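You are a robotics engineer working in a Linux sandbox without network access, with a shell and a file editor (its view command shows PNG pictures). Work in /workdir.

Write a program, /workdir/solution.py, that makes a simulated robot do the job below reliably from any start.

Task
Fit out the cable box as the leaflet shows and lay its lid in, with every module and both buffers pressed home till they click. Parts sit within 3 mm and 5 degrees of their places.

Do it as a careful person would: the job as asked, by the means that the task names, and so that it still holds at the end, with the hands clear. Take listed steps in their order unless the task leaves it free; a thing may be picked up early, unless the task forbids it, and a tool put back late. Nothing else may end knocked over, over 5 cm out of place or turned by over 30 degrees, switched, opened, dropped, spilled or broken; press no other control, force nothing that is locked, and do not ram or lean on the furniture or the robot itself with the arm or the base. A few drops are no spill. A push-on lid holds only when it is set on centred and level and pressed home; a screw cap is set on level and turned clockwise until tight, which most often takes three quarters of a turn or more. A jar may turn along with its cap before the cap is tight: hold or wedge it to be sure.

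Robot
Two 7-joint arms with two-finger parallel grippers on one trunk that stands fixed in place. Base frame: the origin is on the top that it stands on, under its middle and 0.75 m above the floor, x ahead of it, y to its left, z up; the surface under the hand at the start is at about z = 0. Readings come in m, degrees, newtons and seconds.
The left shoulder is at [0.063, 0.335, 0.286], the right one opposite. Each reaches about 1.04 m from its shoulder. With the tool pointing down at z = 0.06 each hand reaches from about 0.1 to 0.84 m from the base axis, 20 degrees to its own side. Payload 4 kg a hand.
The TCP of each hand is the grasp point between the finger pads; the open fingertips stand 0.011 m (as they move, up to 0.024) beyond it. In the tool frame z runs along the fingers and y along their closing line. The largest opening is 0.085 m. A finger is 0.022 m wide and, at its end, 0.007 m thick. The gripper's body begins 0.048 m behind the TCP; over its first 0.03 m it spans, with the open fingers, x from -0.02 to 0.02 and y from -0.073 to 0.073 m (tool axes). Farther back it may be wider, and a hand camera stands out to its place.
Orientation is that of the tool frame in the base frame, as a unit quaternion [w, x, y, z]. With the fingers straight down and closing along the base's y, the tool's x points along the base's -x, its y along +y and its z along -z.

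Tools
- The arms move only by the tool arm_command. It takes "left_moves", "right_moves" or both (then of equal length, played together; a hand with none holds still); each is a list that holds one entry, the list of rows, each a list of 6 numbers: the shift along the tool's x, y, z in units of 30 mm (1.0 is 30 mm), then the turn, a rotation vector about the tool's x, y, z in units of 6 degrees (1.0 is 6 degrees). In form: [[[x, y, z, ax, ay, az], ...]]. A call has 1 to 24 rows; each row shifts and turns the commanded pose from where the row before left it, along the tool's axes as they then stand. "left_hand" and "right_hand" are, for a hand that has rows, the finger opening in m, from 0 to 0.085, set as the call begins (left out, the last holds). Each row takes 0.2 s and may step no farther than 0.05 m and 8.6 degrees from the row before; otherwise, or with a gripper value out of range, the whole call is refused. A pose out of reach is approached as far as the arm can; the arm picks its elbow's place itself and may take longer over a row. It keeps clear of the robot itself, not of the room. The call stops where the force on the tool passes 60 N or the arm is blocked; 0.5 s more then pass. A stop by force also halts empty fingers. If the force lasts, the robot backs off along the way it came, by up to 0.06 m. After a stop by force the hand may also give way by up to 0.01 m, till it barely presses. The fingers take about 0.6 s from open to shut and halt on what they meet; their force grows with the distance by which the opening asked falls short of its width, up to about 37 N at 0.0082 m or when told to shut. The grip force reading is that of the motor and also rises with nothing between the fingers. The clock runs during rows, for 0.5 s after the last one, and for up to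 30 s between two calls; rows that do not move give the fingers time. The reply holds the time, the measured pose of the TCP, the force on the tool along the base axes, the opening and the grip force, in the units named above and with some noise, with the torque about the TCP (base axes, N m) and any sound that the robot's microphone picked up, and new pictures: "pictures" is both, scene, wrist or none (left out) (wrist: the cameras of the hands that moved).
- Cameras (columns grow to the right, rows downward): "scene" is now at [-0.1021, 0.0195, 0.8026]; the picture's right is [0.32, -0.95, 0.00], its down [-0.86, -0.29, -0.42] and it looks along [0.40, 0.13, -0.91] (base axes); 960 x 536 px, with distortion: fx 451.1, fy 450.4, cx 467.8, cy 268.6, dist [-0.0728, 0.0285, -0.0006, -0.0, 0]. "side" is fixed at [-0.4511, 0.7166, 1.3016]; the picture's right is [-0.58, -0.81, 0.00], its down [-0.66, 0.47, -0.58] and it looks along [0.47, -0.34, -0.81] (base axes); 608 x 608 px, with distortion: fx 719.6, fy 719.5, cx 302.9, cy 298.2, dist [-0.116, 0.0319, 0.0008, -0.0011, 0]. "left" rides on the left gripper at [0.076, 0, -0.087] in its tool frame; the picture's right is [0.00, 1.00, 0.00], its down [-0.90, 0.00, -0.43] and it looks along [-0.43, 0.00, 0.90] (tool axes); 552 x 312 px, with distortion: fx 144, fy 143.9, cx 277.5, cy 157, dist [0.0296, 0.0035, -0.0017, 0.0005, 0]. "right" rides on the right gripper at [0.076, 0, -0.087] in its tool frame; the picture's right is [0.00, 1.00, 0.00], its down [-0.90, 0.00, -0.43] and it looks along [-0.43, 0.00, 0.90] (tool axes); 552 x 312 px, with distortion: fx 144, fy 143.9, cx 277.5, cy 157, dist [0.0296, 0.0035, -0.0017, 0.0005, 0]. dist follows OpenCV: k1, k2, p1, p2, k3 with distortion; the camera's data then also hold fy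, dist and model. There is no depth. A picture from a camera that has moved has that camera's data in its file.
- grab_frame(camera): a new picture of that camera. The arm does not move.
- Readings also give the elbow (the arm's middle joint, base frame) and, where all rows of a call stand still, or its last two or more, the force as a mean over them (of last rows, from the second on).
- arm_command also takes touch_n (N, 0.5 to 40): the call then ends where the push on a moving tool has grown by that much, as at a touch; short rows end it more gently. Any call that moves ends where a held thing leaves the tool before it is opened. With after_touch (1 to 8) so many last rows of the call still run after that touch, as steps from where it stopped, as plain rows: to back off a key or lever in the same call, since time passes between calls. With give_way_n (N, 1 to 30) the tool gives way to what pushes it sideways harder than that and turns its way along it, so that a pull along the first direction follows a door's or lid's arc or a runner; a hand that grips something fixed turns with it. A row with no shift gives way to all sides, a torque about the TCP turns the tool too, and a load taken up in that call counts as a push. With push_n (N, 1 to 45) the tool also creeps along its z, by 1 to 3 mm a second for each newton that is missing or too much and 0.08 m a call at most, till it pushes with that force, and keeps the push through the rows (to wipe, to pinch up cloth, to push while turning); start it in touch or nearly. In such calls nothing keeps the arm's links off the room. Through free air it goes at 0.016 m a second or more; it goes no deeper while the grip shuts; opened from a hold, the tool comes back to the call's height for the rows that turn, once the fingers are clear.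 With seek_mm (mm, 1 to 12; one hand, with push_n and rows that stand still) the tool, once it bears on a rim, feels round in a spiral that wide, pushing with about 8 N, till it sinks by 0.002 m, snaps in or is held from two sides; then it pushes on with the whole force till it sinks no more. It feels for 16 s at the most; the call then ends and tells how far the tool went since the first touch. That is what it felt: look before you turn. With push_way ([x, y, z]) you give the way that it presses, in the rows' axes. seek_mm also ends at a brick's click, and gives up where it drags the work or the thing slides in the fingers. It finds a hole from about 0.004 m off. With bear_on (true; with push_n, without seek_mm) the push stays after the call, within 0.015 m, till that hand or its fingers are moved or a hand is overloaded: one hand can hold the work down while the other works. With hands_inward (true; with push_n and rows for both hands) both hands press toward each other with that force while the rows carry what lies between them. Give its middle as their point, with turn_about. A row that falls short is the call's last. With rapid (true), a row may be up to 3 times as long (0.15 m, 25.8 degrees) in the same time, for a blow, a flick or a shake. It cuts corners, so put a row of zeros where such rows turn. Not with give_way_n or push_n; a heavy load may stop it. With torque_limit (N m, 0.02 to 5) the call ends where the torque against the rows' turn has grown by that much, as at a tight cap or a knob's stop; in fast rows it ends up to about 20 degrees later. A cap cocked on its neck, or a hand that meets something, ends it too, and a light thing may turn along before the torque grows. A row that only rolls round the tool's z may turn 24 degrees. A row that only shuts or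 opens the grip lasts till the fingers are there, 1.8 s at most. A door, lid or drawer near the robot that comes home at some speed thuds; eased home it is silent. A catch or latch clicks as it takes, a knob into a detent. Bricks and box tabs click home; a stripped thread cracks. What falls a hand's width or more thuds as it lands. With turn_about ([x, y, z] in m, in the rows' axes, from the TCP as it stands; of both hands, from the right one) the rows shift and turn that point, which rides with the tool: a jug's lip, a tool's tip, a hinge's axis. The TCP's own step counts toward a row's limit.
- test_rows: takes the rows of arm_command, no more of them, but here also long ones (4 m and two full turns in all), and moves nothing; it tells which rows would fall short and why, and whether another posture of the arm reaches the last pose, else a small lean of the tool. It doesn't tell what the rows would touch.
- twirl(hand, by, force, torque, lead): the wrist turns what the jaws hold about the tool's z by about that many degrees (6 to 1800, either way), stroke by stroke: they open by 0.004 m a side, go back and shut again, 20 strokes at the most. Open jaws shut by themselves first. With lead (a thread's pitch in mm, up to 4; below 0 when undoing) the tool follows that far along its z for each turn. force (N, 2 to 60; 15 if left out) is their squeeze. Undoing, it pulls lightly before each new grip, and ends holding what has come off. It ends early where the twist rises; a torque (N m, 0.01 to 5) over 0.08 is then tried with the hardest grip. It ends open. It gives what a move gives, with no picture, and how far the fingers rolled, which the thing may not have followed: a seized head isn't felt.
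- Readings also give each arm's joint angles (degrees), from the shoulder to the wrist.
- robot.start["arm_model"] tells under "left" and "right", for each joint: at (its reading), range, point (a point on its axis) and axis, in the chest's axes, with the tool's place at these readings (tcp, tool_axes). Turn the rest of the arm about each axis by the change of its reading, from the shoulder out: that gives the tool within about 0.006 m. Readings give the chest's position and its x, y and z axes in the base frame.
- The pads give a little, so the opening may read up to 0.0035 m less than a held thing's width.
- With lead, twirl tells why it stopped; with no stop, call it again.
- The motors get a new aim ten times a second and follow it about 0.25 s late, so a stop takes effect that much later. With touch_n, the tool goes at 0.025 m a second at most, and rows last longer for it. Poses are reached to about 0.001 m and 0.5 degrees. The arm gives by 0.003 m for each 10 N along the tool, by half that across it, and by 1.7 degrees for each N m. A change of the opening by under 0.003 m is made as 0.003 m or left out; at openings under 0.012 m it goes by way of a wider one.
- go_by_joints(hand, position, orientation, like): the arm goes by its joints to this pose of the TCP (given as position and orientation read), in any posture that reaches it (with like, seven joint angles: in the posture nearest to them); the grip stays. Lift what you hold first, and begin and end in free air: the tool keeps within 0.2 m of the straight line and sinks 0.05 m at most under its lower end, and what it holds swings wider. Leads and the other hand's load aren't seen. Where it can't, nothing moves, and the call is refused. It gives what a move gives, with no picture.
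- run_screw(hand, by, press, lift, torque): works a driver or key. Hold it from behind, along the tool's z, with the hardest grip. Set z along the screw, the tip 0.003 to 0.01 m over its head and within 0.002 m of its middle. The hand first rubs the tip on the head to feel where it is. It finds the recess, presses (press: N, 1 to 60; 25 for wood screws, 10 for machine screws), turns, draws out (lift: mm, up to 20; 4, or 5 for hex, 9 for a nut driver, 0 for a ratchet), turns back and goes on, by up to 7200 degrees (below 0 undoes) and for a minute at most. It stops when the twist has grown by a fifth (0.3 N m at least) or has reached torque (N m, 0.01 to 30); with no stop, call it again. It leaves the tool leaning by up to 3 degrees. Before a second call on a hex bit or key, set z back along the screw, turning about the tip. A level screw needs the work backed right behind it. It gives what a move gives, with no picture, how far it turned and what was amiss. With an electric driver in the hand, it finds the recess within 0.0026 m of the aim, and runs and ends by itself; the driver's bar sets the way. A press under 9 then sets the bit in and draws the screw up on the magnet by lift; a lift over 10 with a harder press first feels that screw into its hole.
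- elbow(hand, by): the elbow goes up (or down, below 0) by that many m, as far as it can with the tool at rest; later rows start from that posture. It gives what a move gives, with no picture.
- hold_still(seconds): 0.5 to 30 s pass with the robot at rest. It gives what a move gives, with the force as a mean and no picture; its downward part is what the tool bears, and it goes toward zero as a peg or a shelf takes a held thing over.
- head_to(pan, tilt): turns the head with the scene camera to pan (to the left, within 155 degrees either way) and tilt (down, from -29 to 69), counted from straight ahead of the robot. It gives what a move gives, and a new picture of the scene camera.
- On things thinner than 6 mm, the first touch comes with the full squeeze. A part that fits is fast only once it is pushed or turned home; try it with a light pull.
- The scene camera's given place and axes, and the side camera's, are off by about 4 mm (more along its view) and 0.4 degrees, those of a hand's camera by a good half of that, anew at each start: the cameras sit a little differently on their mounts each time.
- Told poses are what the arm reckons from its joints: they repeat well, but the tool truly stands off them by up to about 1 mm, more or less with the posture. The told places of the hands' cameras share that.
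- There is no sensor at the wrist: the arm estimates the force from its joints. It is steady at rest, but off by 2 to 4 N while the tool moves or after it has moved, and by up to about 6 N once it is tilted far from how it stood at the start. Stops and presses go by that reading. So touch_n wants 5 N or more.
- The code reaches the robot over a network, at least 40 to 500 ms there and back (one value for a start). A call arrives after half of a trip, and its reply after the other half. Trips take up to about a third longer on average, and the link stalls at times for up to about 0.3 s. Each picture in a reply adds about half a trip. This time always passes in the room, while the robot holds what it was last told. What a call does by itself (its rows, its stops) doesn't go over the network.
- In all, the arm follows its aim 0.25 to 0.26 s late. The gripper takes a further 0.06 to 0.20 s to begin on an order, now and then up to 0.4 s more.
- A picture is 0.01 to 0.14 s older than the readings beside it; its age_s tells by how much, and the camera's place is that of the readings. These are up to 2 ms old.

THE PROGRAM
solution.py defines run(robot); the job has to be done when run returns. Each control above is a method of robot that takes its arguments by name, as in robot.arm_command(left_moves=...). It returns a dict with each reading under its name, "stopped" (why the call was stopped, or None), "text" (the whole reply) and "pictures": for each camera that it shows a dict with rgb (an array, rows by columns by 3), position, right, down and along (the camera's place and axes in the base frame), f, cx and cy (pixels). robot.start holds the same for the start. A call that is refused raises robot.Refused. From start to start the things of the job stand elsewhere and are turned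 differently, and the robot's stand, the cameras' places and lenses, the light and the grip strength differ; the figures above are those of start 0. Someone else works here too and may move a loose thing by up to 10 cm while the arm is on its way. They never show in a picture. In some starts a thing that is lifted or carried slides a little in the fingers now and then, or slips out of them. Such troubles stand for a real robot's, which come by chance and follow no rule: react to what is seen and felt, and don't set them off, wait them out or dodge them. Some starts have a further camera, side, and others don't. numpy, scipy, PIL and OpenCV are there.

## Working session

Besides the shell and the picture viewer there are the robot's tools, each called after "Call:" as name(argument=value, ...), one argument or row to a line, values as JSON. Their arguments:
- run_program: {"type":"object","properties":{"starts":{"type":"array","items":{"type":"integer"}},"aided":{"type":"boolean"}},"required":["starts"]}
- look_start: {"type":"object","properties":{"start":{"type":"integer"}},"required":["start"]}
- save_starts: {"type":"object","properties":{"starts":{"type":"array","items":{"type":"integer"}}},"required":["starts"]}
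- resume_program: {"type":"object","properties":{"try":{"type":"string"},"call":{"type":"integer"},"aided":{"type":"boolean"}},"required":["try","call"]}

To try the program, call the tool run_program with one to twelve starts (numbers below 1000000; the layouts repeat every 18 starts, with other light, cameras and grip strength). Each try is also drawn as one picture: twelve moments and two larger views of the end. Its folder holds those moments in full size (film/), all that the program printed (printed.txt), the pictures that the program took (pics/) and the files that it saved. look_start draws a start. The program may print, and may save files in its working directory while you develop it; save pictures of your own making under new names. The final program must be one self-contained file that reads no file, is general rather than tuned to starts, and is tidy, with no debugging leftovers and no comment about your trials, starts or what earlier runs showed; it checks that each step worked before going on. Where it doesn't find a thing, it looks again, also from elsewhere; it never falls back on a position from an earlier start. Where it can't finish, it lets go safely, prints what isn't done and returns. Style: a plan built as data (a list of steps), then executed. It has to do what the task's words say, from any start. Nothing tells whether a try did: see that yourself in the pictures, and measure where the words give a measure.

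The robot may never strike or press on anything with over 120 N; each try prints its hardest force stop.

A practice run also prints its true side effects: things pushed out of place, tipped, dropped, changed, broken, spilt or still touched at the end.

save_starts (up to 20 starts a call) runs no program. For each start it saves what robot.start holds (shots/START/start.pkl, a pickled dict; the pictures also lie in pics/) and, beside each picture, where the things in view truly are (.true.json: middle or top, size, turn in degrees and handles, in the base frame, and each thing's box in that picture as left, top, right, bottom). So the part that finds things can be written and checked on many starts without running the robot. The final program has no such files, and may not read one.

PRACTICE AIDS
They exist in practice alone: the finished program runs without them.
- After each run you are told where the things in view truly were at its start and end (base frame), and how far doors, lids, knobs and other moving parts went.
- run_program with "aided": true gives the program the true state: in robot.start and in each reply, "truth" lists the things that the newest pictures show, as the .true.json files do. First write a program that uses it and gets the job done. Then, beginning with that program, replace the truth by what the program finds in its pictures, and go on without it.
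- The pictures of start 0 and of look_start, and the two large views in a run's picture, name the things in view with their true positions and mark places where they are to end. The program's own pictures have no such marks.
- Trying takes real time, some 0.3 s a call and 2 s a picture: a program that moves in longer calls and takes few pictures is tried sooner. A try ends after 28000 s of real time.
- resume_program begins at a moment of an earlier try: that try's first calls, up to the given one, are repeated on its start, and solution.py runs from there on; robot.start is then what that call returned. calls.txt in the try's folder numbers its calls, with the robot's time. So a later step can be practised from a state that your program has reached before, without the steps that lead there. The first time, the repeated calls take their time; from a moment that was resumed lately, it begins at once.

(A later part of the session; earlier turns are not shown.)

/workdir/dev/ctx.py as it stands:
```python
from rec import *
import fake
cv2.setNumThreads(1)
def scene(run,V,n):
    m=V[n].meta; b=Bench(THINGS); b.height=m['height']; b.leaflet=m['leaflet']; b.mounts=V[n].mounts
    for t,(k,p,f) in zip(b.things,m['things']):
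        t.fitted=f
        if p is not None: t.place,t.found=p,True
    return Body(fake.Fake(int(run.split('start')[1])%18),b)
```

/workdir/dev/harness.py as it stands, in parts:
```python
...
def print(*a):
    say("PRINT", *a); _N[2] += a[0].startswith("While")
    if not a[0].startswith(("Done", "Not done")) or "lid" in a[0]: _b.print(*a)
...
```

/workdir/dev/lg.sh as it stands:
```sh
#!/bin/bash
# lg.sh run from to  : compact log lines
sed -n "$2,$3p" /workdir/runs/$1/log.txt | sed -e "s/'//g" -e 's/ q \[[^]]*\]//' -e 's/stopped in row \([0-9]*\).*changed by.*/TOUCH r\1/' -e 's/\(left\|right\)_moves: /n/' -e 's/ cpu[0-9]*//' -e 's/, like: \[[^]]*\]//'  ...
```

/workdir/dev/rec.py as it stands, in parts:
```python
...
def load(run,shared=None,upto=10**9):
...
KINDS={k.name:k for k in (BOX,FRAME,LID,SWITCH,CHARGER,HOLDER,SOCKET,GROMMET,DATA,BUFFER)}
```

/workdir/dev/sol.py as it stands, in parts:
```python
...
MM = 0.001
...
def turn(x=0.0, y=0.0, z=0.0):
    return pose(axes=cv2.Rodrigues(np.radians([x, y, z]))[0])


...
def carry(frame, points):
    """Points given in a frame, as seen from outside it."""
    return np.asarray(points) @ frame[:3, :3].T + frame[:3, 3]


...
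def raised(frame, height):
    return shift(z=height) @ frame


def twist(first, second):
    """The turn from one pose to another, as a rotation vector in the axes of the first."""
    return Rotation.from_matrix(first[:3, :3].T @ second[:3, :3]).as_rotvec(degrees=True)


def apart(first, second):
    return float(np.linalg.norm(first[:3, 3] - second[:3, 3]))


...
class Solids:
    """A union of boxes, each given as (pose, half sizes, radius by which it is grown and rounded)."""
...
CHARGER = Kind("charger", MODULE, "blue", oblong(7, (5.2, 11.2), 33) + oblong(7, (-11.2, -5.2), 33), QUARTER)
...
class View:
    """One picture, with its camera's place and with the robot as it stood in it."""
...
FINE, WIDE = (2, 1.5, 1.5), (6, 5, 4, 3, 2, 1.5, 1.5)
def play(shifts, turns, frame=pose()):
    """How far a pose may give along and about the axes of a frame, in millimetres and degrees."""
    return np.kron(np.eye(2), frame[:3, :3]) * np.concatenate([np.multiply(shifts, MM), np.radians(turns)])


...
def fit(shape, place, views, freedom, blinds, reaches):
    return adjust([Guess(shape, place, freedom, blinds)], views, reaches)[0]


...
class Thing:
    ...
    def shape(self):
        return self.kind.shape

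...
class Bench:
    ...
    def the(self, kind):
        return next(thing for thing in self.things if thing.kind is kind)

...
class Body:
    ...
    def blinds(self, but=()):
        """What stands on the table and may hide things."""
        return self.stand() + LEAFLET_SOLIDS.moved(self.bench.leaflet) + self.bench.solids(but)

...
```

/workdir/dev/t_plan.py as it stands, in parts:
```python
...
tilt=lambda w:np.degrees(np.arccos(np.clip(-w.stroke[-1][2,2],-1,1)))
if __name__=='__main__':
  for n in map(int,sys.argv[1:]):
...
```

```bash
cd /workdir/dev && cat show.py | head -50; ./lg.sh 024_start45 452 508 200 | grep -v go_
```

```text
# show.py run kindname v1,v2.. [r z] [overlay 0/1] ; several groups separated by '/'
from rec import *
import sys
ims=[]
for g in ' '.join(sys.argv[2:]).split('/'):
    a=g.split(); ns=[int(x) for x in a[2].split(',')]; V=load(a[0],upto=max(ns)+1); r,z=(int(a[3]),int(a[4])) if len(a)>3 else (25,6)
    name,_,k=a[1].partition(':'); name=name.replace('_',' ')
    for n in ns:
        v=V[n]; ts=[p for kk,p,f in v.meta['things'] if kk==name]
        if name=='all': ims.append(draw(v,[(KINDS[kk].shape,p) for kk,p,f in v.meta['things']] if len(a)>5 else [],z)); continue
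        p=ts[int(k or 0)] if name[0].isalpha() else pose(np.array(eval(name))/1000)
        sh=KINDS[name].shape if name[0].isalpha() else None
        ims.append(draw(v,[(sh,p)] if len(a)>5 else [],z,carry(p,sh.middle) if sh else p[:3,3],r))
vis.sheet(ims,int(sys.argv[1]),'a.png')

c296 t720 arm {n13, touch_n: 6} (334.1 -253.5 40.9 -180.1 14.8) F [0.7, 1.6, 3.6] w44.8
c297 t722 arm {n9, touch_n: 6} (334.4 -253.7 40.9 -180.1 14.9) F [1.2, 0.9, 1.7] w44.8  TOUCH r3
c298 t723 arm {n9, touch_n: 6} (334.3 -253.6 40.9 -180.0 14.9) F [1.1, 1.2, 1.3] w44.8  TOUCH r5
c299 t724 arm {n1, left_hand: 0.065} (334.3 -253.5 40.8 -180.0 14.9) F [1.2, 1.0, 0.7] w65.5
c300 t726 arm {n5} (333.7 -253.2 99.4 -179.9 15.3) F [1.4, 1.4, 0.5] w65.5
c302 t729 arm {n1, pictures: wrist} (303.8 -238.2 69.6 -210.0 0.1) F [1.7, 0.9, 0.7] w65.5 v62
c304 t732 arm {n1, pictures: wrist} (234.7 -264.0 44.1 -239.7 0.2) F [2.7, 1.5, 0.4] w65.5 v63
note charger (330.9 -253.1 -7.5 -0.1 0.0) sup 0.92 shown 204 score 0.72 ok
move charger right SEAT take 0.5 (330.9 -253.1 34.1 -180.1 0.0) op65 give 0.3 (139.5 104.2 42.1 -85.4 0.0) op57 0.3s
c305 t734 arm {n1, right_hand: 0.065} (91.2 -205.5 1276.5 -114.0 28.1) F [3.5, 2.4, -1.7] w65.1
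c311 t746 arm {n1, pictures: wrist} (330.9 -253.1 100.4 -180.0 0.1) F [0.1, 1.2, -1.3] w65.1 v64
note charger (330.8 -253.1 -7.5 -0.1 0.0) sup 0.93 shown 57 score 0.00 ok
c312 t747 arm {n1} (330.8 -252.9 99.4 -180.0 0.1) F [0.4, 0.7, -2.6] w65.1
c313 t750 arm {n12, touch_n: 6} (330.4 -252.7 41.0 -180.0 0.1) F [2.4, 0.0, -0.3] w65.1
c314 t752 arm {n3, touch_n: 6} (331.3 -253.2 34.0 -180.5 0.6) F [1.6, 0.7, -2.6] w65.1
c315 t753 arm {n1, right_hand: 0.0} (331.4 -253.2 34.4 -180.5 0.6) F [1.5, 0.5, -2.4] w45.1
c316 t754 arm {n1} (331.3 -253.1 39.4 -180.5 0.6) F [1.7, 1.5, -3.0] w45.1
c317 t756 arm {n6} (331.0 -253.0 100.9 -180.1 0.5) F [-0.5, -0.7, -4.3] w45.1
c320 t760 arm {n1, pictures: wrist} (139.2 104.1 123.7 -85.5 0.2) F [3.5, 1.1, -2.1] w45.1 v65
note charger (139.0 103.7 82.2 -85.5 0.2) sup 0.72 shown 80 score 0.00 ok
hold [-0.4 -0.1 -0.1] [ 0.   0.  -0.1]
note box (155.7 50.9 -7.5 -265.5 0.0) sup 0.94 shown 310 score 0.00 ok
c321 t764 arm {n12, touch_n: 6} (139.3 105.4 64.1 -85.5 0.2) F [2.0, 0.4, -0.9] w44.8
c322 t764 arm {n1, pictures: wrist} (139.4 105.4 64.5 -85.5 0.2) F [1.7, 0.6, -0.9] w44.8 v66
note charger (139.5 105.1 23.0 -85.5 0.2) sup 0.74 shown 80 score 0.00 ok
hold [-0.3  0.2 -0.1] [ 0.   0.  -0.1]
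note box (156.2 50.9 -7.5 -265.4 0.0) sup 0.97 shown 409 score 0.00 ok
c323 t765 arm {n1, touch_n: 6} (139.5 105.2 63.3 -85.5 0.2) F [2.1, 0.0, -1.7] w44.8
c324 t766 arm {n3, touch_n: 6} (140.0 105.1 60.0 -85.5 0.5) F [1.7, -0.1, -2.7] w44.8
c325 t769 arm {n16, touch_n: 6} (139.2 105.6 53.4 -85.5 0.5) F [1.4, 0.6, 0.0] w44.8  TOUCH r8
c326 t770 arm {n12, touch_n: 6} (139.2 105.6 53.2 -85.5 0.5) F [1.1, -0.1, 0.1] w44.8  TOUCH r5
c327 t775 arm {n23, touch_n: 25} (139.3 105.3 42.2 -85.5 0.2) F [1.1, 1.5, 0.1] w44.8 [heard: snap] TOUCH r19
entered True [0.3 0.3 0.2]
c328 t776 arm {n1, right_hand: 0.057} (139.6 105.2 42.1 -85.5 0.5) F [1.4, 1.7, -0.8] w57.7
c329 t777 arm {n4} (139.5 105.4 64.7 -85.5 0.5) F [1.1, -1.2, -2.4] w57.7
c330 t779 arm {n5} (139.4 104.2 124.0 -85.1 0.3) F [2.2, -1.6, -2.2] w57.7
misfit charger aside 0.4 high 0.2 askew 0.2
c331 t779 arm {n1, pictures: wrist} (139.5 103.9 123.5 -85.1 0.1) F [1.7, -1.3, -2.5] w57.7 v67
note box (155.4 50.8 -7.5 -265.6 0.0) sup 0.91 shown 343 score 0.00 ok
PRINT Done: click the charger into bay 4.
```

```bash
cd /workdir/dev && OMP_NUM_THREADS=1 python show.py 3 024_start45 charger 55,56,57 50 4 1 / 024_start45 charger 57,61,66 50 4
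```

```text
(no output)
```

View /workdir/dev/a.png

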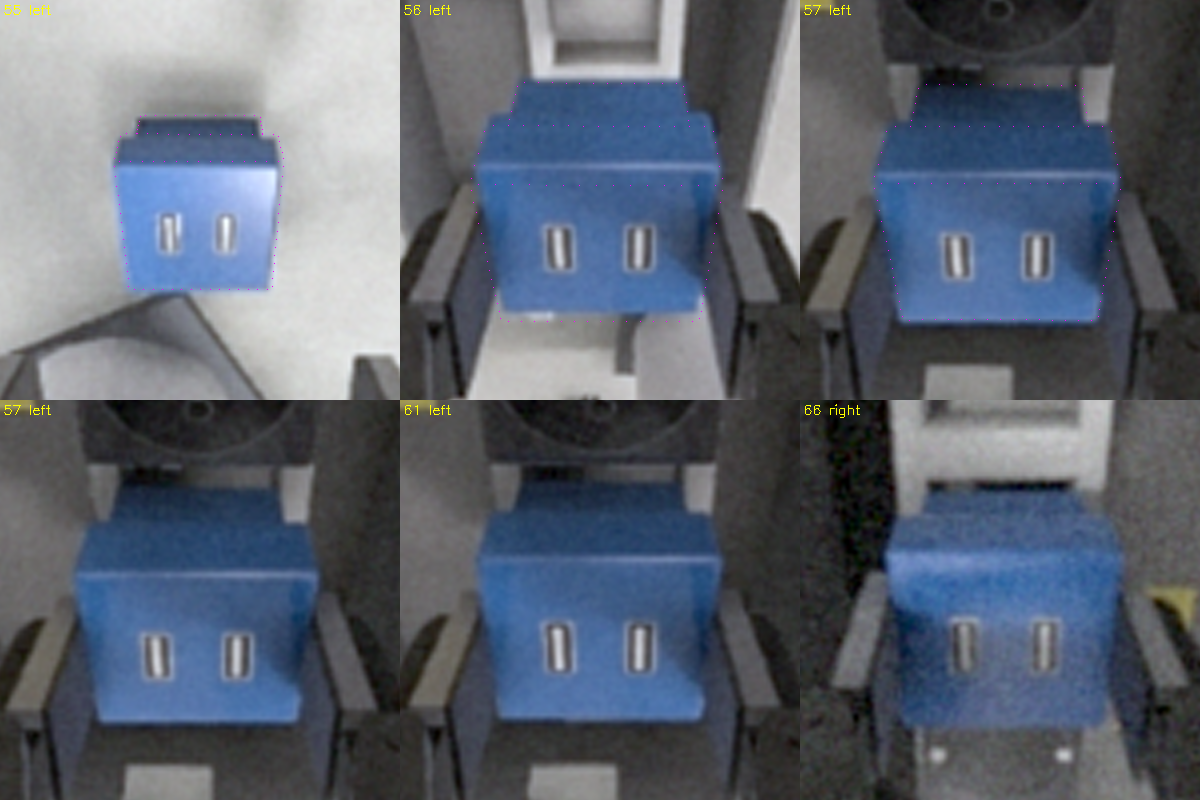

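```bash
cd /workdir && cat src/35_fit.py src/64_scout.py; cat dev/rec.py | head -40
```

```text
# ---------------------------------------------------------------- fitting shapes to the edges in pictures

CAMERA_PLAY = np.array([3 * MM] * 3 + [np.radians(0.4)] * 3)
# How many pixels off an edge is looked for, round by round.
FINE, WIDE = (2, 1.5, 1.5), (6, 5, 4, 3, 2, 1.5, 1.5)


def play(shifts, turns, frame=pose()):
    """How far a pose may give along and about the axes of a frame, in millimetres and degrees."""
    return np.kron(np.eye(2), frame[:3, :3]) * np.concatenate([np.multiply(shifts, MM), np.radians(turns)])


STEADY, LEVEL, FREE = play((1, 1, 0), (0, 0, 1)), play((10, 10, 0), (0, 0, 10)), play((10, 10, 10), (10, 10, 10))


def nudged(place, pivot, change):
    return pose(pivot + change[:3]) @ turn(*np.degrees(change[3:])) @ pose(-pivot) @ place


class Sighting:
    """The edges of a part that one view should show."""

    def __init__(self, shape, place, view, blinds):
        points = carry(place, shape.edges[:, 0])
        shown = view.frames(points)
        shown[shown] = shape.showing(within(place, view.eye), shape.edges[shown])
        shown[shown] = ~(blinds.hide(view.eye, points[shown], 2 * MM) | view.robot.hide(view.eye, points[shown]))
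        self.view, self.edges = view, shape.edges[shown]

    def measure(self, place, reach):
        """For each edge sample: its point, the pixels by which a metre's shift moves it across, the pixels by
        which the picture's edge lies off it, its weight, and how clear that edge is."""
        points = carry(place, self.edges[:, 0])
        pixels = self.view.pixels(points)
        slopes = (self.view.pixels(points[:, None] + np.eye(3) * MM) - pixels[:, None]) / MM
        stretch = np.einsum("ni,nij->nj", self.edges[:, 1] @ place[:3, :3].T, slopes) * EDGE_STEP
        along = unit(stretch)
        across = along[:, ::-1] * (-1, 1)
        misses, clear = self.nearest_edges(pixels, along, across, reach)
        weights = np.minimum(np.linalg.norm(stretch, axis=1) / 3, 1)
        pairs = KDTree(pixels).query_pairs(4, output_type="ndarray").T
        spacing = np.abs(((pixels[pairs[0]] - pixels[pairs[1]]) * across[pairs[0]]).sum(1))
        parallel = np.abs((along[pairs[0]] * along[pairs[1]]).sum(1)) > 0.95
        weights[pairs[:, parallel & (spacing > 0.6) & (spacing < 3)]] *= 0.25
        return points, np.einsum("nij,nj->ni", slopes, across), misses, weights, clear

    def nearest_edges(self, pixels, along, across, reach):
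        steps = np.arange(-reach - 1.25, reach + 1.3, 0.5)
        strips = (pixels[:, None, None] + across[:, None, None] * steps[:, None, None]
                  + along[:, None, None] * np.array([-1.2, 0, 1.2])[:, None])
        profiles = sample(self.view.rgb, strips).mean(2)
        rises = np.linalg.norm(profiles[:, 3:] - profiles[:, :-3], axis=2)
        before, rise, after, offsets = rises[:, :-2], rises[:, 1:-1], rises[:, 2:], steps[1:-4] + 0.75
        peaks = rise * ((rise > before) & (rise >= after))
        best = np.arange(len(pixels)), (peaks * np.exp(-(offsets / reach) ** 2)).argmax(1)
        bend = np.minimum(before - 2 * rise + after, -1e-6)
        return offsets[best[1]] + ((before - after) / bend)[best] / 4, np.clip(peaks[best] / self.view.noise - 1, 0, 1)


@dataclass(eq=False)
class Guess:
    """A pose of a shape, with the share of its edges that the pictures bear out and how much of them they show."""
    shape: Shape
    place: np.ndarray
    play: np.ndarray
    blinds: Solids
    support: float = 0.0
    shown: float = 0.0
    score: float = 0.0


def adjust(guesses, views, reaches, mounts=None, lift=0.0):
    """Move the guesses onto the edges in the views; with mounts the cameras give too, with lift the table does."""
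    cameras = sorted({view.camera for view in views}) if mounts is not None else []
    sightings = [(index, guess, Sighting(guess.shape, guess.place, view, guess.blinds))
                 for index, guess in enumerate(guesses) for view in views]
    sightings = [entry for entry in sightings if len(entry[2].edges) > 3]
    total = np.zeros((len(guesses) + len(cameras) + 1, 6))
    for reach in reaches if sightings else ():
        levers, offsets, trusts, tallies = [], [], [], np.zeros((len(guesses), 2))
        for index, guess, sighting in sightings:
            points, pulls, misses, weights, clear = sighting.measure(guess.place, reach)
            lever, view = np.zeros((len(points), *total.shape)), sighting.view
            arms = points - carry(guess.place, guess.shape.middle)
            lever[:, index] = np.hstack([pulls, np.cross(arms, pulls)]) @ guess.play
            lever[:, -1, 0] = pulls[:, 2] * lift
            if cameras:
                pulls = pulls @ view.place[:3, :3]
                lever[:, len(guesses) + cameras.index(view.camera)] = -CAMERA_PLAY * np.hstack(
                    [pulls, np.cross(within(view.place, points), pulls)])
            levers.append(lever.reshape(len(points), -1))
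            offsets.append(misses)
            trusts.append(weights * clear)
            tallies[index] += (weights * clear * np.exp(-(misses / 1.1) ** 4)).sum(), weights.sum()
        step = robust_step(np.vstack(levers), np.concatenate(offsets), np.concatenate(trusts), total.ravel(), reach / 3)
        step = step.reshape(total.shape)
        total += step
        for guess, change, (borne, shown) in zip(guesses, step, tallies):
            moved = nudged(guess.place, carry(guess.place, guess.shape.middle), guess.play @ change)
            guess.place, guess.support, guess.shown = raised(moved, step[-1, 0] * lift), borne / (shown + 1), shown
        for camera, change in zip(cameras, step[len(guesses):]):
            mounts[camera] = mounts[camera] @ nudged(pose(), np.zeros(3), change * CAMERA_PLAY)
    return guesses


def aimed(view, guesses):
    """The turn of a camera by which the edges of the guesses fall best on those in its picture."""
    edges = [(guess.place, Sighting(guess.shape, guess.place, view, guess.blinds).edges) for guess in guesses]
    pixels, ahead = (view.pixels(np.vstack([carry(place, edge[:, 0] + edge[:, 1] * far) for place, edge in edges]))
                     for far in (0, MM))
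    if len(pixels) < 100:
        return pose()
    offsets, along = np.array(list(itertools.product(range(-20, 21), repeat=2))), as_complex(ahead - pixels)
    matches = as_complex(sample(view.ridges, pixels + offsets[:, None])) * along.conj() / (along + 1e-6)
    right, down = np.degrees(offsets[matches.real.sum(1).argmax()] / view.focal)
    return turn(x=down, y=-right)


def robust_step(levers, offsets, trusts, so_far, scale):
    """The least-squares step that explains the offsets, heeding far-off ones little and keeping the total small."""
    step = np.zeros(len(so_far))
    for width in scale * np.array([3, 2, 1, 1]):
        weighted = levers.T * (trusts / (1 + ((offsets - levers @ step) / width) ** 2))
        step = np.linalg.solve(weighted @ levers + np.eye(len(step)), weighted @ offsets - so_far)
    return step


def fit(shape, place, views, freedom, blinds, reaches):
    return adjust([Guess(shape, place, freedom, blinds)], views, reaches)[0]
# ---------------------------------------------------------------- keeping track of things

SURE, LIKELY = 0.46, 0.38
BORNE_OUT = 0.4


class Scout:
    """Finds the things and keeps their places up to date."""

    def __init__(self, body):
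        self.body, self.bench, self.views = body, body.bench, []

    def take_stock(self):
        body, bench = self.body, self.bench
        self.find_table()
        self.views = body.overview()
        self.views += survey(body, self.views)
        for thing in bench.things:
            if thing.kind is BOX:
                guess = Evidence(bench, self.views, body.blinds()).large(BOX, play((10, 10, 10), (0, 0, 10)))
                self.note(thing, guess)
            else:
                self.find(thing, self.views)
            if not thing.kind.colour:
                self.calibrate(3 * MM)

    def find_table(self):
        """Find the leaflet, which tells where the wall and the table's edges are, and park the arms."""
        body, bench = self.body, self.bench
        views = body.views(body.reading)
        bench.leaflet = find_leaflet(views)
        for arm, angle in itertools.product(body.arms, (90, -90, -90, 90)):
            if bench.leaflet is None:
                arm.glide(arm.tool @ turn(z=angle))
                views.append(arm.look())
                bench.leaflet = find_leaflet(views)
        if bench.leaflet is None:
            raise Trouble("the leaflet is not to be seen")
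        for arm in sorted(body.arms, key=lambda arm: abs(arm.tool[1, 3])):
            arm.park()

    def calibrate(self, lift=0.0):
        """Fit the cameras' mounts and all things together; with lift also the table's height."""
        bench, things = self.bench, self.bench.known()
        guesses = [Guess(thing.shape, thing.place, LEVEL, self.body.blinds([thing])) for thing in things]
        for view in self.views:
            if view.camera not in HANDS:
                bench.mounts[view.camera] = bench.mounts[view.camera] @ aimed(view, guesses)
        for thing, guess in zip(things, adjust(guesses, self.views, WIDE, bench.mounts, lift)):
            thing.place = guess.place
        bench.height = bench.the(BOX).place[2, 3]
        board = raised(bench.leaflet, bench.height - bench.leaflet[2, 3]) @ LEAFLET_BOARD
        sheet = fit(LEAFLET_SHEET, board, self.views, LEVEL, bench.solids(), (8, 8) + WIDE)
        if sheet.support > BORNE_OUT:
            bench.leaflet = sheet.place @ inverse(LEAFLET_BOARD)

    def find(self, thing, views, last=None):
        """Search views for a thing that lies on the table, or on whatever is under its last place. Tells whether it did."""
        bench, kind = self.bench, thing.kind
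        evidence, guesses = Evidence(bench, views, self.body.blinds(bench.company(thing))), []
        if not kind.colour:
            guesses.append(evidence.large(kind, LEVEL, thing.place[2, 3] - bench.height if thing.fitted else 0.0))
            if self.note(thing, guesses[0], guesses[0].support > (0.35 if last is None else 0.7)):
                return True
        for spot in evidence.spots(kind)[:24] if kind.colour else ():
            guesses += evidence.resting(kind, spot)
            if kind is not BUFFER and guesses and guesses[-1].score > SURE + 0.04:
                return self.note(thing, guesses[-1])
        if last is not None and not thing.fitted:
            guesses += evidence.fallen(kind, last, 40 * MM)
        return any(self.examine(thing, rough.place, SURE) for rough in sorted(guesses, key=lambda guess: -guess.score)[:4])

    def locate(self, thing):
        """Look closely at a thing. Where it is not, search for it, nearby at first and then all over the table."""
        body, bench, last = self.body, self.bench, thing.place
        if thing.found and self.examine(thing, last, LIKELY):
            return
        below = np.append(thing.middle[:2], bench.height + 0.05)
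        for around in (below, None, None):
            bench.lose(thing)
            views = close_views(body, below, 0.06, body.blinds(), 3) + survey(body, around=around) + body.overview()
            if bench.host.found:
                self.refit(bench.host, views)
            if self.find(thing, views, last) and self.examine(thing, thing.place, LIKELY):
                return
        raise Trouble(f"the {thing.kind.name} is not to be found")

    def examine(self, thing, place, enough):
        """Look closely at a place where a thing may be. Tells whether it is there or just beside."""
        bench, kind, shape, middle = self.bench, thing.kind, thing.shape, carry(place, thing.shape.middle)
        views = close_views(self.body, middle, shape.radius, self.body.blinds(bench.company(thing)))
        aloft = bench.aloft(shape, place) and not thing.fitted
        if aloft:
            self.refit(bench.host, views)
        evidence = Evidence(bench, views, self.body.blinds(bench.company(thing)))
        if not evidence.views:
            return False
        guesses = [evidence.hunt(kind, [place] * 24, freedom, evidence.views, 3 * MM) for freedom in (LEVEL, FREE)[:1 + aloft]]
        if aloft and (guesses[0].score < LIKELY or not thing.found):
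            guesses += evidence.fallen(kind, place, 6 * MM)
        elif not aloft and kind.colour and (guesses[0].score < SURE + 0.1 or kind is BUFFER):
            guesses += evidence.resting(kind, middle)
        guess = max(guesses, key=lambda guess: guess.score - 0.05 * (guess.play is FREE))
        if kind.twin is not None:
            guess.place = max(guess.place, guess.place @ kind.twin, key=lambda place: evidence.marked(kind, place))
        return self.note(thing, guess, guess.score > enough)

    def refit(self, thing, views):
        """Note a level thing's place as these views show it. Gives False where they show that it is not there."""
        blinds = self.body.blinds([thing])
        evidence = Evidence(self.bench, views, blinds)
        if evidence.faint(thing.kind, thing.place):
            views = evidence.nearest(thing.middle, 2)
            guess = views and evidence.hunt(BUFFER, [thing.place] * 24, LEVEL, views, 1.5 * MM)
            return not views or self.note(thing, guess, guess.score > LIKELY)
        guess = max((fit(thing.shape, thing.place, views, freedom, blinds, reaches)
                     for freedom, reaches in ((STEADY, FINE), (LEVEL, WIDE))),
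                    key=lambda guess: guess.support + 0.03 * (guess.play is STEADY))
        return guess.shown < 15 or self.note(thing, guess, guess.support > BORNE_OUT)

    def study_hold(self, arm, views):
        """Note how the held thing sits in the fingers, which may have let it slide down."""
        shape, blinds = arm.held.shape, self.body.blinds(self.bench.company(arm.held))
        place, lean = arm.tool @ inverse(arm.grasp.tool), 0.15 if arm.held.kind.colour else 2
        firm = fit(shape, place, views, play((0.3, 0.7, 0.2), (lean, lean, 0.5), arm.tool), blinds, (3,) + FINE)
        sliding = play((0.2, 0.2, 4), (0, 0, 0)) + play((0, 0, 0), (lean, lean, 0.5), arm.tool)
        slid = max((fit(shape, raised(place, -drop * MM), views, sliding, blinds, WIDE[3:]) for drop in (3, 6, 9, 12)),
                   key=lambda guess: guess.support)
        guess = slid if slid.support > firm.support + 0.08 else firm
        if self.note(arm.held, guess, guess.support > 0.3):
            arm.hold = inverse(arm.tool) @ guess.place

    def note(self, thing, guess, good=True):
        if good:
            self.bench.move(thing, guess.place)
        return good
from sol import *
import pickle,glob,vis
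def P(T):
    if T is None: return "None"
    return "(%.1f %.1f %.1f | yaw %.1f tilt %.1f)" % (*T[:3, 3] * 1000, wrapped(heading(T[:, 1]) - 90), np.degrees(np.arccos(np.clip(T[2, 2], -1, 1))))
def load(run,shared=None,upto=10**9):
    d=sorted(glob.glob(f'/workdir/runs/*{run}'))[-1]; out=[]
    with open(d+'/views.pkl','rb') as f:
        while len(out)<upto:
            try: a,meta=pickle.load(f)
            except EOFError: break
            v=View.__new__(View); v.__dict__.update(a); v.meta=meta
            if 'robot' in a: v.robot=Solids(a['robot'])
            else: v.robot=MAST+joined(hand_solids(meta['openings'][h]).moved(meta['tools'][h]) for h in HANDS)
            v.mounts=shared if shared is not None else defaultdict(pose,v.mounts); out.append(v)
    return out
def draw(v,items=(),z=2,at=None,r=60,label=None,mask=False,g=0.7):
    im=vis.enh(v.rgb,g)
    if mask:
        m=cv2.resize((v.robot_depths<8).astype(np.uint8),None,fx=4,fy=4,interpolation=cv2.INTER_NEAREST)[2:,2:]; m=np.pad(m,((0,8),(0,8)))[:im.shape[0],:im.shape[1]]>0; im[m]=im[m]*0.6+np.array([0,90,0])
    o=np.zeros(2) if at is None else v.pixels(np.array([at]))[0]-r
    size=(im.shape[1]*z,im.shape[0]*z) if at is None else (2*r*z,2*r*z)
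    im=cv2.warpAffine(im,np.array([[z,0,-z*o[0]],[0,z,-z*o[1]]],float),tuple(map(int,size)),flags=cv2.INTER_CUBIC)
    for it in items:
        shape,place=it[:2]
        if place is None: continue
        e=shape.edges[shape.showing(within(place,v.eye),shape.edges)]
        if len(e):
            for u in (v.pixels(carry(place,e[:,0]))-o)*z: 
                if 0<=u[0]<size[0]-1 and 0<=u[1]<size[1]-1: im[int(round(u[1])),int(round(u[0]))]=it[2] if len(it)>2 else (255,0,255)
    cv2.putText(im,f'{v.number} {v.camera}' if label is None else str(label),(3,14),0,0.45,(255,255,0),1)
    return im
KINDS={k.name:k for k in (BOX,FRAME,LID,SWITCH,CHARGER,HOLDER,SOCKET,GROMMET,DATA,BUFFER)}
```

```bash
cd /workdir/dev && cat > t_hold.py <<'E'
from ctx import *
import sys
run='024_start45'; V=load(run,upto=68)
for n in (56,57,58,59,60,61,65,66):
    v=V[n]; body=scene(run,V,n); b=body.bench; th=b.the(CHARGER)
    tool=v.meta['tools'][v.camera]; hold=V[56 if n<65 else 65].meta['holds'][v.camera][1]
    place=tool@hold; blinds=body.blinds([th]); out=[]
    for drop in (0,3,6,9):
        for nm,fr in (('g',play((0.2,0.2,4),(0,0,0))+play((0,0,0),(.15,.15,.5),tool)),('free',play((5,1,5),(.3,5,.5),tool))):
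            g=fit(th.shape,raised(place,-drop*MM),[v],fr,blinds,WIDE[3:])
            d=(carry(g.place,th.shape.middle)-carry(place,th.shape.middle))*1e3
            out.append('%s%d %s r%.1f s%.2f'%(nm,drop,d.round(1),(tool[:3,:3].T@place[:3,:3]@twist(place,g.place))[1],g.support))
    print(n,' | '.join(out))
E
OMP_NUM_THREADS=1 python t_hold.py | cut -c1-420
```

```text
56 g0 [-0.1  0.  -2.7] r-0.1 s0.73 | free0 [-0.2  1.  -3.3] r-2.0 s0.83 | g3 [-0.1  0.  -2.8] r-0.1 s0.73 | free3 [-0.2  1.  -3.3] r-2.0 s0.83 | g6 [-0.  -0.  -5.7] r0.0 s0.52 | free6 [-0.1 -0.4 -6.3] r1.6 s0.56 | g9 [-0.  -0.  -5.7] r0.0 s0.53 | free9 [-0.1 -0.4 -6.3] r1.6 s0.57
57 g0 [ 0.1 -0.  -2.6] r-0.1 s0.63 | free0 [ 0.2  0.5 -2.9] r-2.2 s0.79 | g3 [ 0.1 -0.  -2.8] r-0.1 s0.67 | free3 [ 0.2  0.7 -3.5] r-4.6 s0.85 | g6 [ 0.1 -0.  -5.7] r-0.0 s0.49 | free6 [ 0.2  0.7 -3.5] r-4.6 s0.84 | g9 [ 0.1 -0.  -5.7] r-0.0 s0.50 | free9 [ 0.2 -1.4 -7.1] r3.8 s0.56
58 g0 [ 0.  -0.  -2.2] r-0.0 s0.55 | free0 [ 0.2 -0.3 -3. ] r-5.4 s0.78 | g3 [ 0.  -0.  -2.2] r-0.0 s0.56 | free3 [ 0.2 -0.3 -3. ] r-5.4 s0.77 | g6 [ 0.  -0.  -6.7] r-0.0 s0.44 | free6 [ 0.1 -0.1 -3.5] r-7.9 s0.83 | g9 [ 0.  -0.  -9.1] r-0.0 s0.37 | free9 [ 0.2 -0.1 -3.5] r-7.9 s0.83
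59 g0 [ 0.  -0.1 -2.3] r-0.0 s0.51 | free0 [ 0.2 -1.  -1.6] r0.1 s0.51 | g3 [ 0.  -0.1 -2.3] r-0.0 s0.51 | free3 [ 0.1 -0.5 -3.3] r-7.7 s0.84 | g6 [ 0.  -0.1 -6.9] r0.0 s0.47 | free6 [ 0.1 -0.5 -3.3] r-7.7 s0.84 | g9 [ 0.  -0.1 -9.1] r-0.0 s0.46 | free9 [ 0.1 -1.9 -6.7] r-0.7 s0.55
60 g0 [ 0.1 -0.1 -1.9] r-0.0 s0.54 | free0 [ 0.3 -0.3 -2.6] r-5.6 s0.70 | g3 [ 0.1 -0.  -1.9] r-0.0 s0.54 | free3 [ 0.3 -0.3 -2.9] r-8.1 s0.84 | g6 [ 0.1 -0.  -6.6] r-0.0 s0.43 | free6 [ 0.3 -0.3 -3. ] r-8.1 s0.84 | g9 [ 0.  -0.  -8.9] r-0.0 s0.38 | free9 [ 0.3 -0.3 -3. ] r-8.1 s0.84
61 g0 [-0.  -0.1 -2.3] r-0.0 s0.51 | free0 [-0.1 -1.4 -0.7] r2.7 s0.53 | g3 [-0.  -0.1 -2.3] r-0.0 s0.51 | free3 [-0.2 -0.6 -3.2] r-7.9 s0.87 | g6 [-0.  -0.1 -7. ] r0.0 s0.49 | free6 [-0.2 -1.8 -6.3] r1.6 s0.61 | g9 [-0.1 -0.1 -9.2] r-0.0 s0.47 | free9 [-0.2 -1.9 -6.6] r-0.9 s0.58
65 g0 [-0.  -0.1  0.5] r0.0 s0.72 | free0 [ 0.  -0.9 -0.6] r0.1 s0.72 | g3 [-0.  -0.1  0.4] r0.0 s0.72 | free3 [ 0.  -0.9 -0.6] r0.0 s0.72 | g6 [-0.  -0.1  0.4] r0.0 s0.72 | free6 [0.  2.2 1.7] r-10.5 s0.45 | g9 [ -0.    0.  -10.7] r-0.0 s0.24 | free9 [-0.2  3.  -2.4] r-4.6 s0.28
66 g0 [ 0.1 -0.1  0.5] r0.0 s0.73 | free0 [ 0.3 -0.6 -0.2] r-0.1 s0.75 | g3 [ 0.1 -0.1  0.5] r0.0 s0.73 | free3 [ 0.3 -0.6 -0.3] r-0.1 s0.75 | g6 [ 0.   0.  -6.2] r0.0 s0.29 | free6 [ 0.3  2.4 -3.7] r-7.0 s0.34 | g9 [ -0.    0.  -11.1] r-0.0 s0.29 | free9 [ 0.3  1.  -7. ] r-6.2 s0.38
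```

```bash
cd /workdir/dev && cat > t_hold.py <<'E'
from ctx import *
import sys,os
cache='/tmp/holds.pkl'
if not os.path.exists(cache):
    C=[]
    for d in sorted(glob.glob('/workdir/runs/02[0-4]_start*')):
        run=os.path.basename(d)
        try: V=load(run)
        except Exception as e: print(run,e); continue
        first=None
        for n,v in enumerate(V):
            h=v.meta['holds'].get(v.camera)
            if not v.meta['holds']: first=None
            if not h or not KINDS[h[0]].colour: continue
            if first is None: first=h[1]
            body=scene(run,V,n); b=body.bench; tool=v.meta['tools'][v.camera]
            th=min((t for t in b.things if t.kind.name==h[0]),key=lambda t:apart(t.place,tool))
            C.append((run,n,h[0],{**v.__dict__,'mounts':dict(v.mounts),'robot':v.robot.parts},tool,first,body.blinds([th]).parts))
    pickle.dump(C,open(cache,'wb'))
C=pickle.load(open(cache,'rb')); print(len(C))
def cases():
    for run,n,k,vd,tool,hold,bl in C:
        v=View.__new__(View); v.__dict__.update(vd); v.robot=Solids(vd['robot']); v.mounts=defaultdict(pose,v.mounts)
        yield run,n,k,v,tool,hold,Solids(bl)
if __name__=='__main__':
  for run,n,k,v,tool,hold,blinds in cases():
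    sh=KINDS[k].shape; place=tool@hold; lean=.15
    firm=fit(sh,place,[v],play((0.3,0.7,0.2),(lean,lean,.5),tool),blinds,(3,)+FINE)
    sl=play((0.2,0.2,4),(0,0,0))+play((0,0,0),(lean,lean,.5),tool)
    slid=max((fit(sh,raised(place,-d*MM),[v],sl,blinds,WIDE[3:]) for d in (3,6,9,12)),key=lambda g:g.support)
    ro=play((0.5,0.5,4),(0,0,0))+play((0,0,0),(lean,5,.5),tool)
    rot=max((fit(sh,raised(tool@turn(y=a)@hold,-d*MM),[v],ro,blinds,WIDE[3:]) for d in (3,6,9) for a in (-6,0,6)),key=lambda g:g.support)
    def D(g): return '%.1f r%.1f s%.2f'%((carry(g.place,sh.middle)-carry(place,sh.middle))[2]*1e3,(tool[:3,:3].T@place[:3,:3]@twist(place,g.place))[1],g.support)
    if max(rot.support,slid.support)>firm.support+.08: print(run[1:].replace('_start','.'),n,k[:4],'firm %.2f'%firm.support,'| slid',D(slid),'| rot',D(rot))
E
time OMP_NUM_THREADS=1 python t_hold.py | cut -c1-120
```

```text
020_start20 [Errno 2] No such file or directory: '/workdir/runs/020_start20/views.pkl'
021_start20 [Errno 2] No such file or directory: '/workdir/runs/021_start20/views.pkl'
360
22.19 73 grom firm 0.72 | slid -1.0 r0.0 s0.74 | rot -1.8 r-0.8 s0.80
22.19 96 buff firm 0.62 | slid -14.2 r-0.0 s0.53 | rot 0.3 r-5.2 s0.83
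22.20 31 sock firm 0.50 | slid -0.4 r-0.0 s0.49 | rot -2.8 r1.7 s0.60
22.20 32 sock firm 0.42 | slid -0.2 r-0.0 s0.39 | rot -3.4 r7.5 s0.50
22.20 37 sock firm 0.40 | slid -1.2 r-0.0 s0.45 | rot -3.4 r1.2 s0.62
22.20 38 sock firm 0.37 | slid -2.7 r0.0 s0.43 | rot -5.1 r7.1 s0.61
22.20 43 char firm 0.59 | slid -1.4 r0.0 s0.67 | rot -1.1 r1.8 s0.68
22.20 86 buff firm 0.61 | slid -0.6 r0.0 s0.51 | rot -0.6 r-6.1 s0.71
22.20 87 buff firm 0.55 | slid -1.0 r-0.0 s0.65 | rot -1.5 r-5.4 s0.74
22.20 95 buff firm 0.45 | slid -1.2 r-0.0 s0.51 | rot -0.5 r-8.7 s0.72
22.20 96 buff firm 0.55 | slid -6.4 r-0.0 s0.59 | rot -1.1 r-5.9 s0.66
22.21 86 buff firm 0.57 | slid -1.2 r0.0 s0.67 | rot -1.2 r2.7 s0.71
22.21 93 buff firm 0.56 | slid -1.5 r0.0 s0.73 | rot -1.6 r-4.8 s0.78
22.22 101 buff firm 0.57 | slid -1.2 r0.0 s0.54 | rot -0.8 r-7.3 s0.77
22.22 102 buff firm 0.67 | slid -6.1 r-0.0 s0.62 | rot -0.7 r-6.7 s0.81
22.22 110 buff firm 0.24 | slid -2.2 r0.0 s0.71 | rot -2.3 r1.4 s0.71
22.22 111 buff firm 0.21 | slid -2.1 r0.0 s0.77 | rot -2.9 r-3.2 s0.82
22.25 31 sock firm 0.58 | slid 0.1 r0.0 s0.57 | rot -0.6 r1.7 s0.66
22.25 37 sock firm 0.54 | slid 0.5 r0.0 s0.53 | rot 0.2 r2.6 s0.65
22.25 38 sock firm 0.43 | slid 0.2 r0.0 s0.43 | rot 0.3 r3.1 s0.54
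22.25 89 buff firm 0.63 | slid -1.5 r0.0 s0.55 | rot -0.1 r-5.5 s0.72
22.25 98 buff firm 0.60 | slid -1.1 r0.0 s0.58 | rot -1.6 r3.6 s0.70
22.26 25 swit firm 0.65 | slid -2.1 r0.0 s0.75 | rot -0.5 r1.5 s0.87
22.26 31 sock firm 0.49 | slid 1.2 r0.0 s0.45 | rot -1.8 r1.7 s0.60
22.26 127 buff firm 0.43 | slid -1.1 r0.0 s0.48 | rot -1.5 r2.0 s0.53
22.26 128 buff firm 0.49 | slid -6.3 r-0.0 s0.60 | rot -1.6 r-3.8 s0.69
22.26 136 buff firm 0.33 | slid -1.4 r0.0 s0.69 | rot -1.7 r1.2 s0.74
22.26 137 buff firm 0.42 | slid -1.8 r0.0 s0.75 | rot -2.1 r1.5 s0.73
22.28 42 sock firm 0.26 | slid -3.9 r0.0 s0.71 | rot -4.4 r0.7 s0.75
22.28 43 sock firm 0.31 | slid -3.8 r0.0 s0.74 | rot -4.7 r-1.1 s0.77
22.28 71 data firm 0.29 | slid -4.7 r-0.0 s0.67 | rot -2.3 r-0.4 s0.80
22.28 72 data firm 0.51 | slid -4.5 r-0.0 s0.72 | rot -2.3 r-0.9 s0.89
22.28 147 buff firm 0.43 | slid -1.7 r0.0 s0.71 | rot -2.1 r2.0 s0.76
22.28 148 buff firm 0.48 | slid -1.9 r-0.0 s0.72 | rot -2.0 r-5.8 s0.78
22.30 47 char firm 0.70 | slid 1.4 r0.0 s0.67 | rot 0.9 r1.6 s0.80
22.30 90 buff firm 0.63 | slid -10.7 r-0.0 s0.44 | rot -0.5 r-4.0 s0.73
22.30 91 buff firm 0.52 | slid -10.1 r-0.0 s0.46 | rot 0.4 r-5.7 s0.81
22.30 96 buff firm 0.59 | slid -1.0 r-0.0 s0.65 | rot -1.6 r-4.1 s0.70
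23.41 25 swit firm 0.63 | slid -2.9 r0.0 s0.81 | rot -3.2 r0.5 s0.81
23.41 26 swit firm 0.58 | slid -2.4 r0.0 s0.79 | rot -2.9 r0.5 s0.81
23.41 54 sock firm 0.68 | slid -1.1 r-0.0 s0.70 | rot -1.0 r1.9 s0.77
23.41 55 sock firm 0.63 | slid -0.5 r-0.0 s0.68 | rot -4.0 r6.8 s0.73
23.41 142 grom firm 0.41 | slid 1.6 r0.0 s0.52 | rot -2.0 r-3.0 s0.56
23.41 147 grom firm 0.47 | slid 1.5 r0.0 s0.49 | rot -2.8 r11.1 s0.61
23.41 151 grom firm 0.65 | slid 2.5 r0.0 s0.84 | rot 1.9 r0.2 s0.86
23.41 153 grom firm 0.46 | slid -13.3 r-0.0 s0.45 | rot -0.5 r-2.9 s0.59
23.41 154 grom firm 0.47 | slid 2.6 r0.0 s0.53 | rot -1.6 r-3.0 s0.60
23.41 155 grom firm 0.51 | slid -13.8 r-0.0 s0.51 | rot -0.9 r10.3 s0.61
23.41 156 grom firm 0.52 | slid -3.1 r-0.0 s0.45 | rot -0.8 r-2.7 s0.68
23.42 49 sock firm 0.54 | slid 0.7 r-0.0 s0.56 | rot -1.1 r-1.8 s0.66
23.42 75 char firm 0.57 | slid 1.0 r0.0 s0.53 | rot -1.7 r1.2 s0.70
23.42 76 char firm 0.58 | slid 1.2 r0.0 s0.54 | rot -1.6 r-0.5 s0.66
23.49 31 sock firm 0.43 | slid -3.4 r-0.0 s0.59 | rot -6.8 r-0.5 s0.66
23.49 32 sock firm 0.31 | slid -3.7 r0.0 s0.56 | rot -4.0 r0.4 s0.61
23.49 38 sock firm 0.57 | slid 1.3 r0.0 s0.56 | rot -5.4 r7.0 s0.73
23.49 92 buff firm 0.60 | slid -1.4 r0.0 s0.74 | rot -1.9 r4.1 s0.87
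23.49 93 buff firm 0.42 | slid -1.3 r-0.0 s0.63 | rot -1.0 r-2.3 s0.71
23.50 42 swit firm 0.64 | slid 0.0 r0.0 s0.53 | rot -0.0 r2.0 s0.74
23.50 43 swit firm 0.72 | slid -0.2 r0.0 s0.59 | rot -0.4 r1.8 s0.80
23.50 65 sock firm 0.69 | slid 0.4 r-0.0 s0.68 | rot -1.2 r-2.2 s0.77
23.50 66 sock firm 0.62 | slid 0.7 r-0.0 s0.65 | rot -0.4 r-2.0 s0.75
23.50 83 char firm 0.46 | slid -2.5 r0.0 s0.68 | rot -3.0 r-1.7 s0.81
23.50 84 char firm 0.34 | slid -3.2 r-0.1 s0.67 | rot -3.3 r-1.6 s0.88
23.50 89 data firm 0.71 | slid -1.5 r-0.0 s0.82 | rot -1.6 r-0.4 s0.82
23.50 90 data firm 0.35 | slid -7.7 r-0.0 s0.63 | rot -6.9 r-2.5 s0.92
23.51 91 buff firm 0.49 | slid -2.0 r0.0 s0.69 | rot -1.6 r-5.7 s0.77
23.51 92 buff firm 0.64 | slid -1.4 r0.0 s0.83 | rot -1.9 r-4.3 s0.86
23.52 32 sock firm 0.51 | slid 1.6 r-0.0 s0.61 | rot -3.3 r8.0 s0.54
23.52 85 buff firm 0.71 | slid -0.7 r0.0 s0.73 | rot -1.0 r2.1 s0.81
23.52 86 buff firm 0.62 | slid -1.1 r0.0 s0.81 | rot -1.7 r-3.3 s0.78
23.52 92 buff firm 0.71 | slid -5.9 r-0.0 s0.53 | rot -0.5 r-6.3 s0.82
24.39 61 data firm 0.66 | slid -12.9 r-0.0 s0.52 | rot 0.9 r-1.0 s0.84
24.45 44 sock firm 0.60 | slid 0.3 r-0.0 s0.60 | rot -0.5 r-2.2 s0.71
24.45 56 char firm 0.39 | slid -2.8 r-0.1 s0.73 | rot -2.8 r-1.8 s0.84
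24.45 57 char firm 0.34 | slid -2.8 r-0.1 s0.67 | rot -3.1 r-4.3 s0.84
24.45 58 char firm 0.29 | slid -2.2 r-0.0 s0.56 | rot -3.6 r-7.9 s0.83
24.45 59 char firm 0.25 | slid -2.3 r-0.0 s0.51 | rot -3.5 r-7.9 s0.83
24.45 60 char firm 0.38 | slid -1.9 r-0.0 s0.54 | rot -3.1 r-8.1 s0.84
24.45 61 char firm 0.26 | slid -2.3 r-0.0 s0.51 | rot -3.5 r-8.0 s0.86
24.45 85 grom firm 0.72 | slid -4.3 r-0.0 s0.60 | rot -0.1 r-0.8 s0.80
24.53 31 swit firm 0.27 | slid -5.6 r0.0 s0.79 | rot -6.1 r0.7 s0.81
24.53 32 swit firm 0.16 | slid -6.0 r0.0 s0.76 | rot -6.1 r0.7 s0.77
24.53 86 grom firm 0.66 | slid -3.3 r-0.0 s0.85 | rot -3.1 r-0.4 s0.86
24.53 87 grom firm 0.69 | slid -2.9 r-0.0 s0.76 | rot -3.0 r-0.5 s0.84
24.53 117 buff firm 0.61 | slid -4.1 r0.0 s0.39 | rot 0.1 r-5.3 s0.76
24.53 125 buff firm 0.71 | slid -0.4 r0.0 s0.79 | rot -0.7 r3.1 s0.83
24.59 31 sock firm 0.54 | slid 0.0 r-0.0 s0.52 | rot -1.8 r-1.4 s0.63
24.59 55 grom firm 0.61 | slid -4.7 r-0.0 s0.46 | rot -1.2 r-7.0 s0.72
24.59 56 grom firm 0.58 | slid 1.5 r0.0 s0.55 | rot -1.2 r-6.4 s0.68
24.59 90 buff firm 0.71 | slid -5.1 r-0.0 s0.47 | rot 0.2 r-4.8 s0.81
24.60 41 sock firm 0.47 | slid -3.7 r0.0 s0.57 | rot -6.9 r0.7 s0.72
24.60 42 sock firm 0.30 | slid -10.9 r0.0 s0.63 | rot -10.1 r3.8 s0.85
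24.60 102 buff firm 0.51 | slid -1.2 r0.0 s0.53 | rot -1.3 r-5.0 s0.62
24.60 103 buff firm 0.57 | slid -6.7 r-0.0 s0.66 | rot -1.6 r-4.9 s0.74
24.60 111 buff firm 0.34 | slid -2.3 r0.0 s0.60 | rot -2.6 r2.1 s0.69
24.60 112 buff firm 0.50 | slid -2.2 r-0.0 s0.66 | rot -2.1 r-6.6 s0.80
24.65 35 sock firm 0.54 | slid 3.0 r0.0 s0.57 | rot -2.0 r1.7 s0.66
24.65 36 sock firm 0.49 | slid 0.7 r0.0 s0.46 | rot 0.8 r2.8 s0.67
24.65 41 sock firm 0.62 | slid 0.1 r0.0 s0.57 | rot -0.4 r1.9 s0.70
24.65 42 sock firm 0.62 | slid 0.3 r0.0 s0.61 | rot 0.0 r1.9 s0.75
24.65 94 buff firm 0.61 | slid -4.8 r0.0 s0.57 | rot 0.2 r-5.9 s0.71
real	0m32.730s
user	0m28.885s
sys	0m2.096s
```

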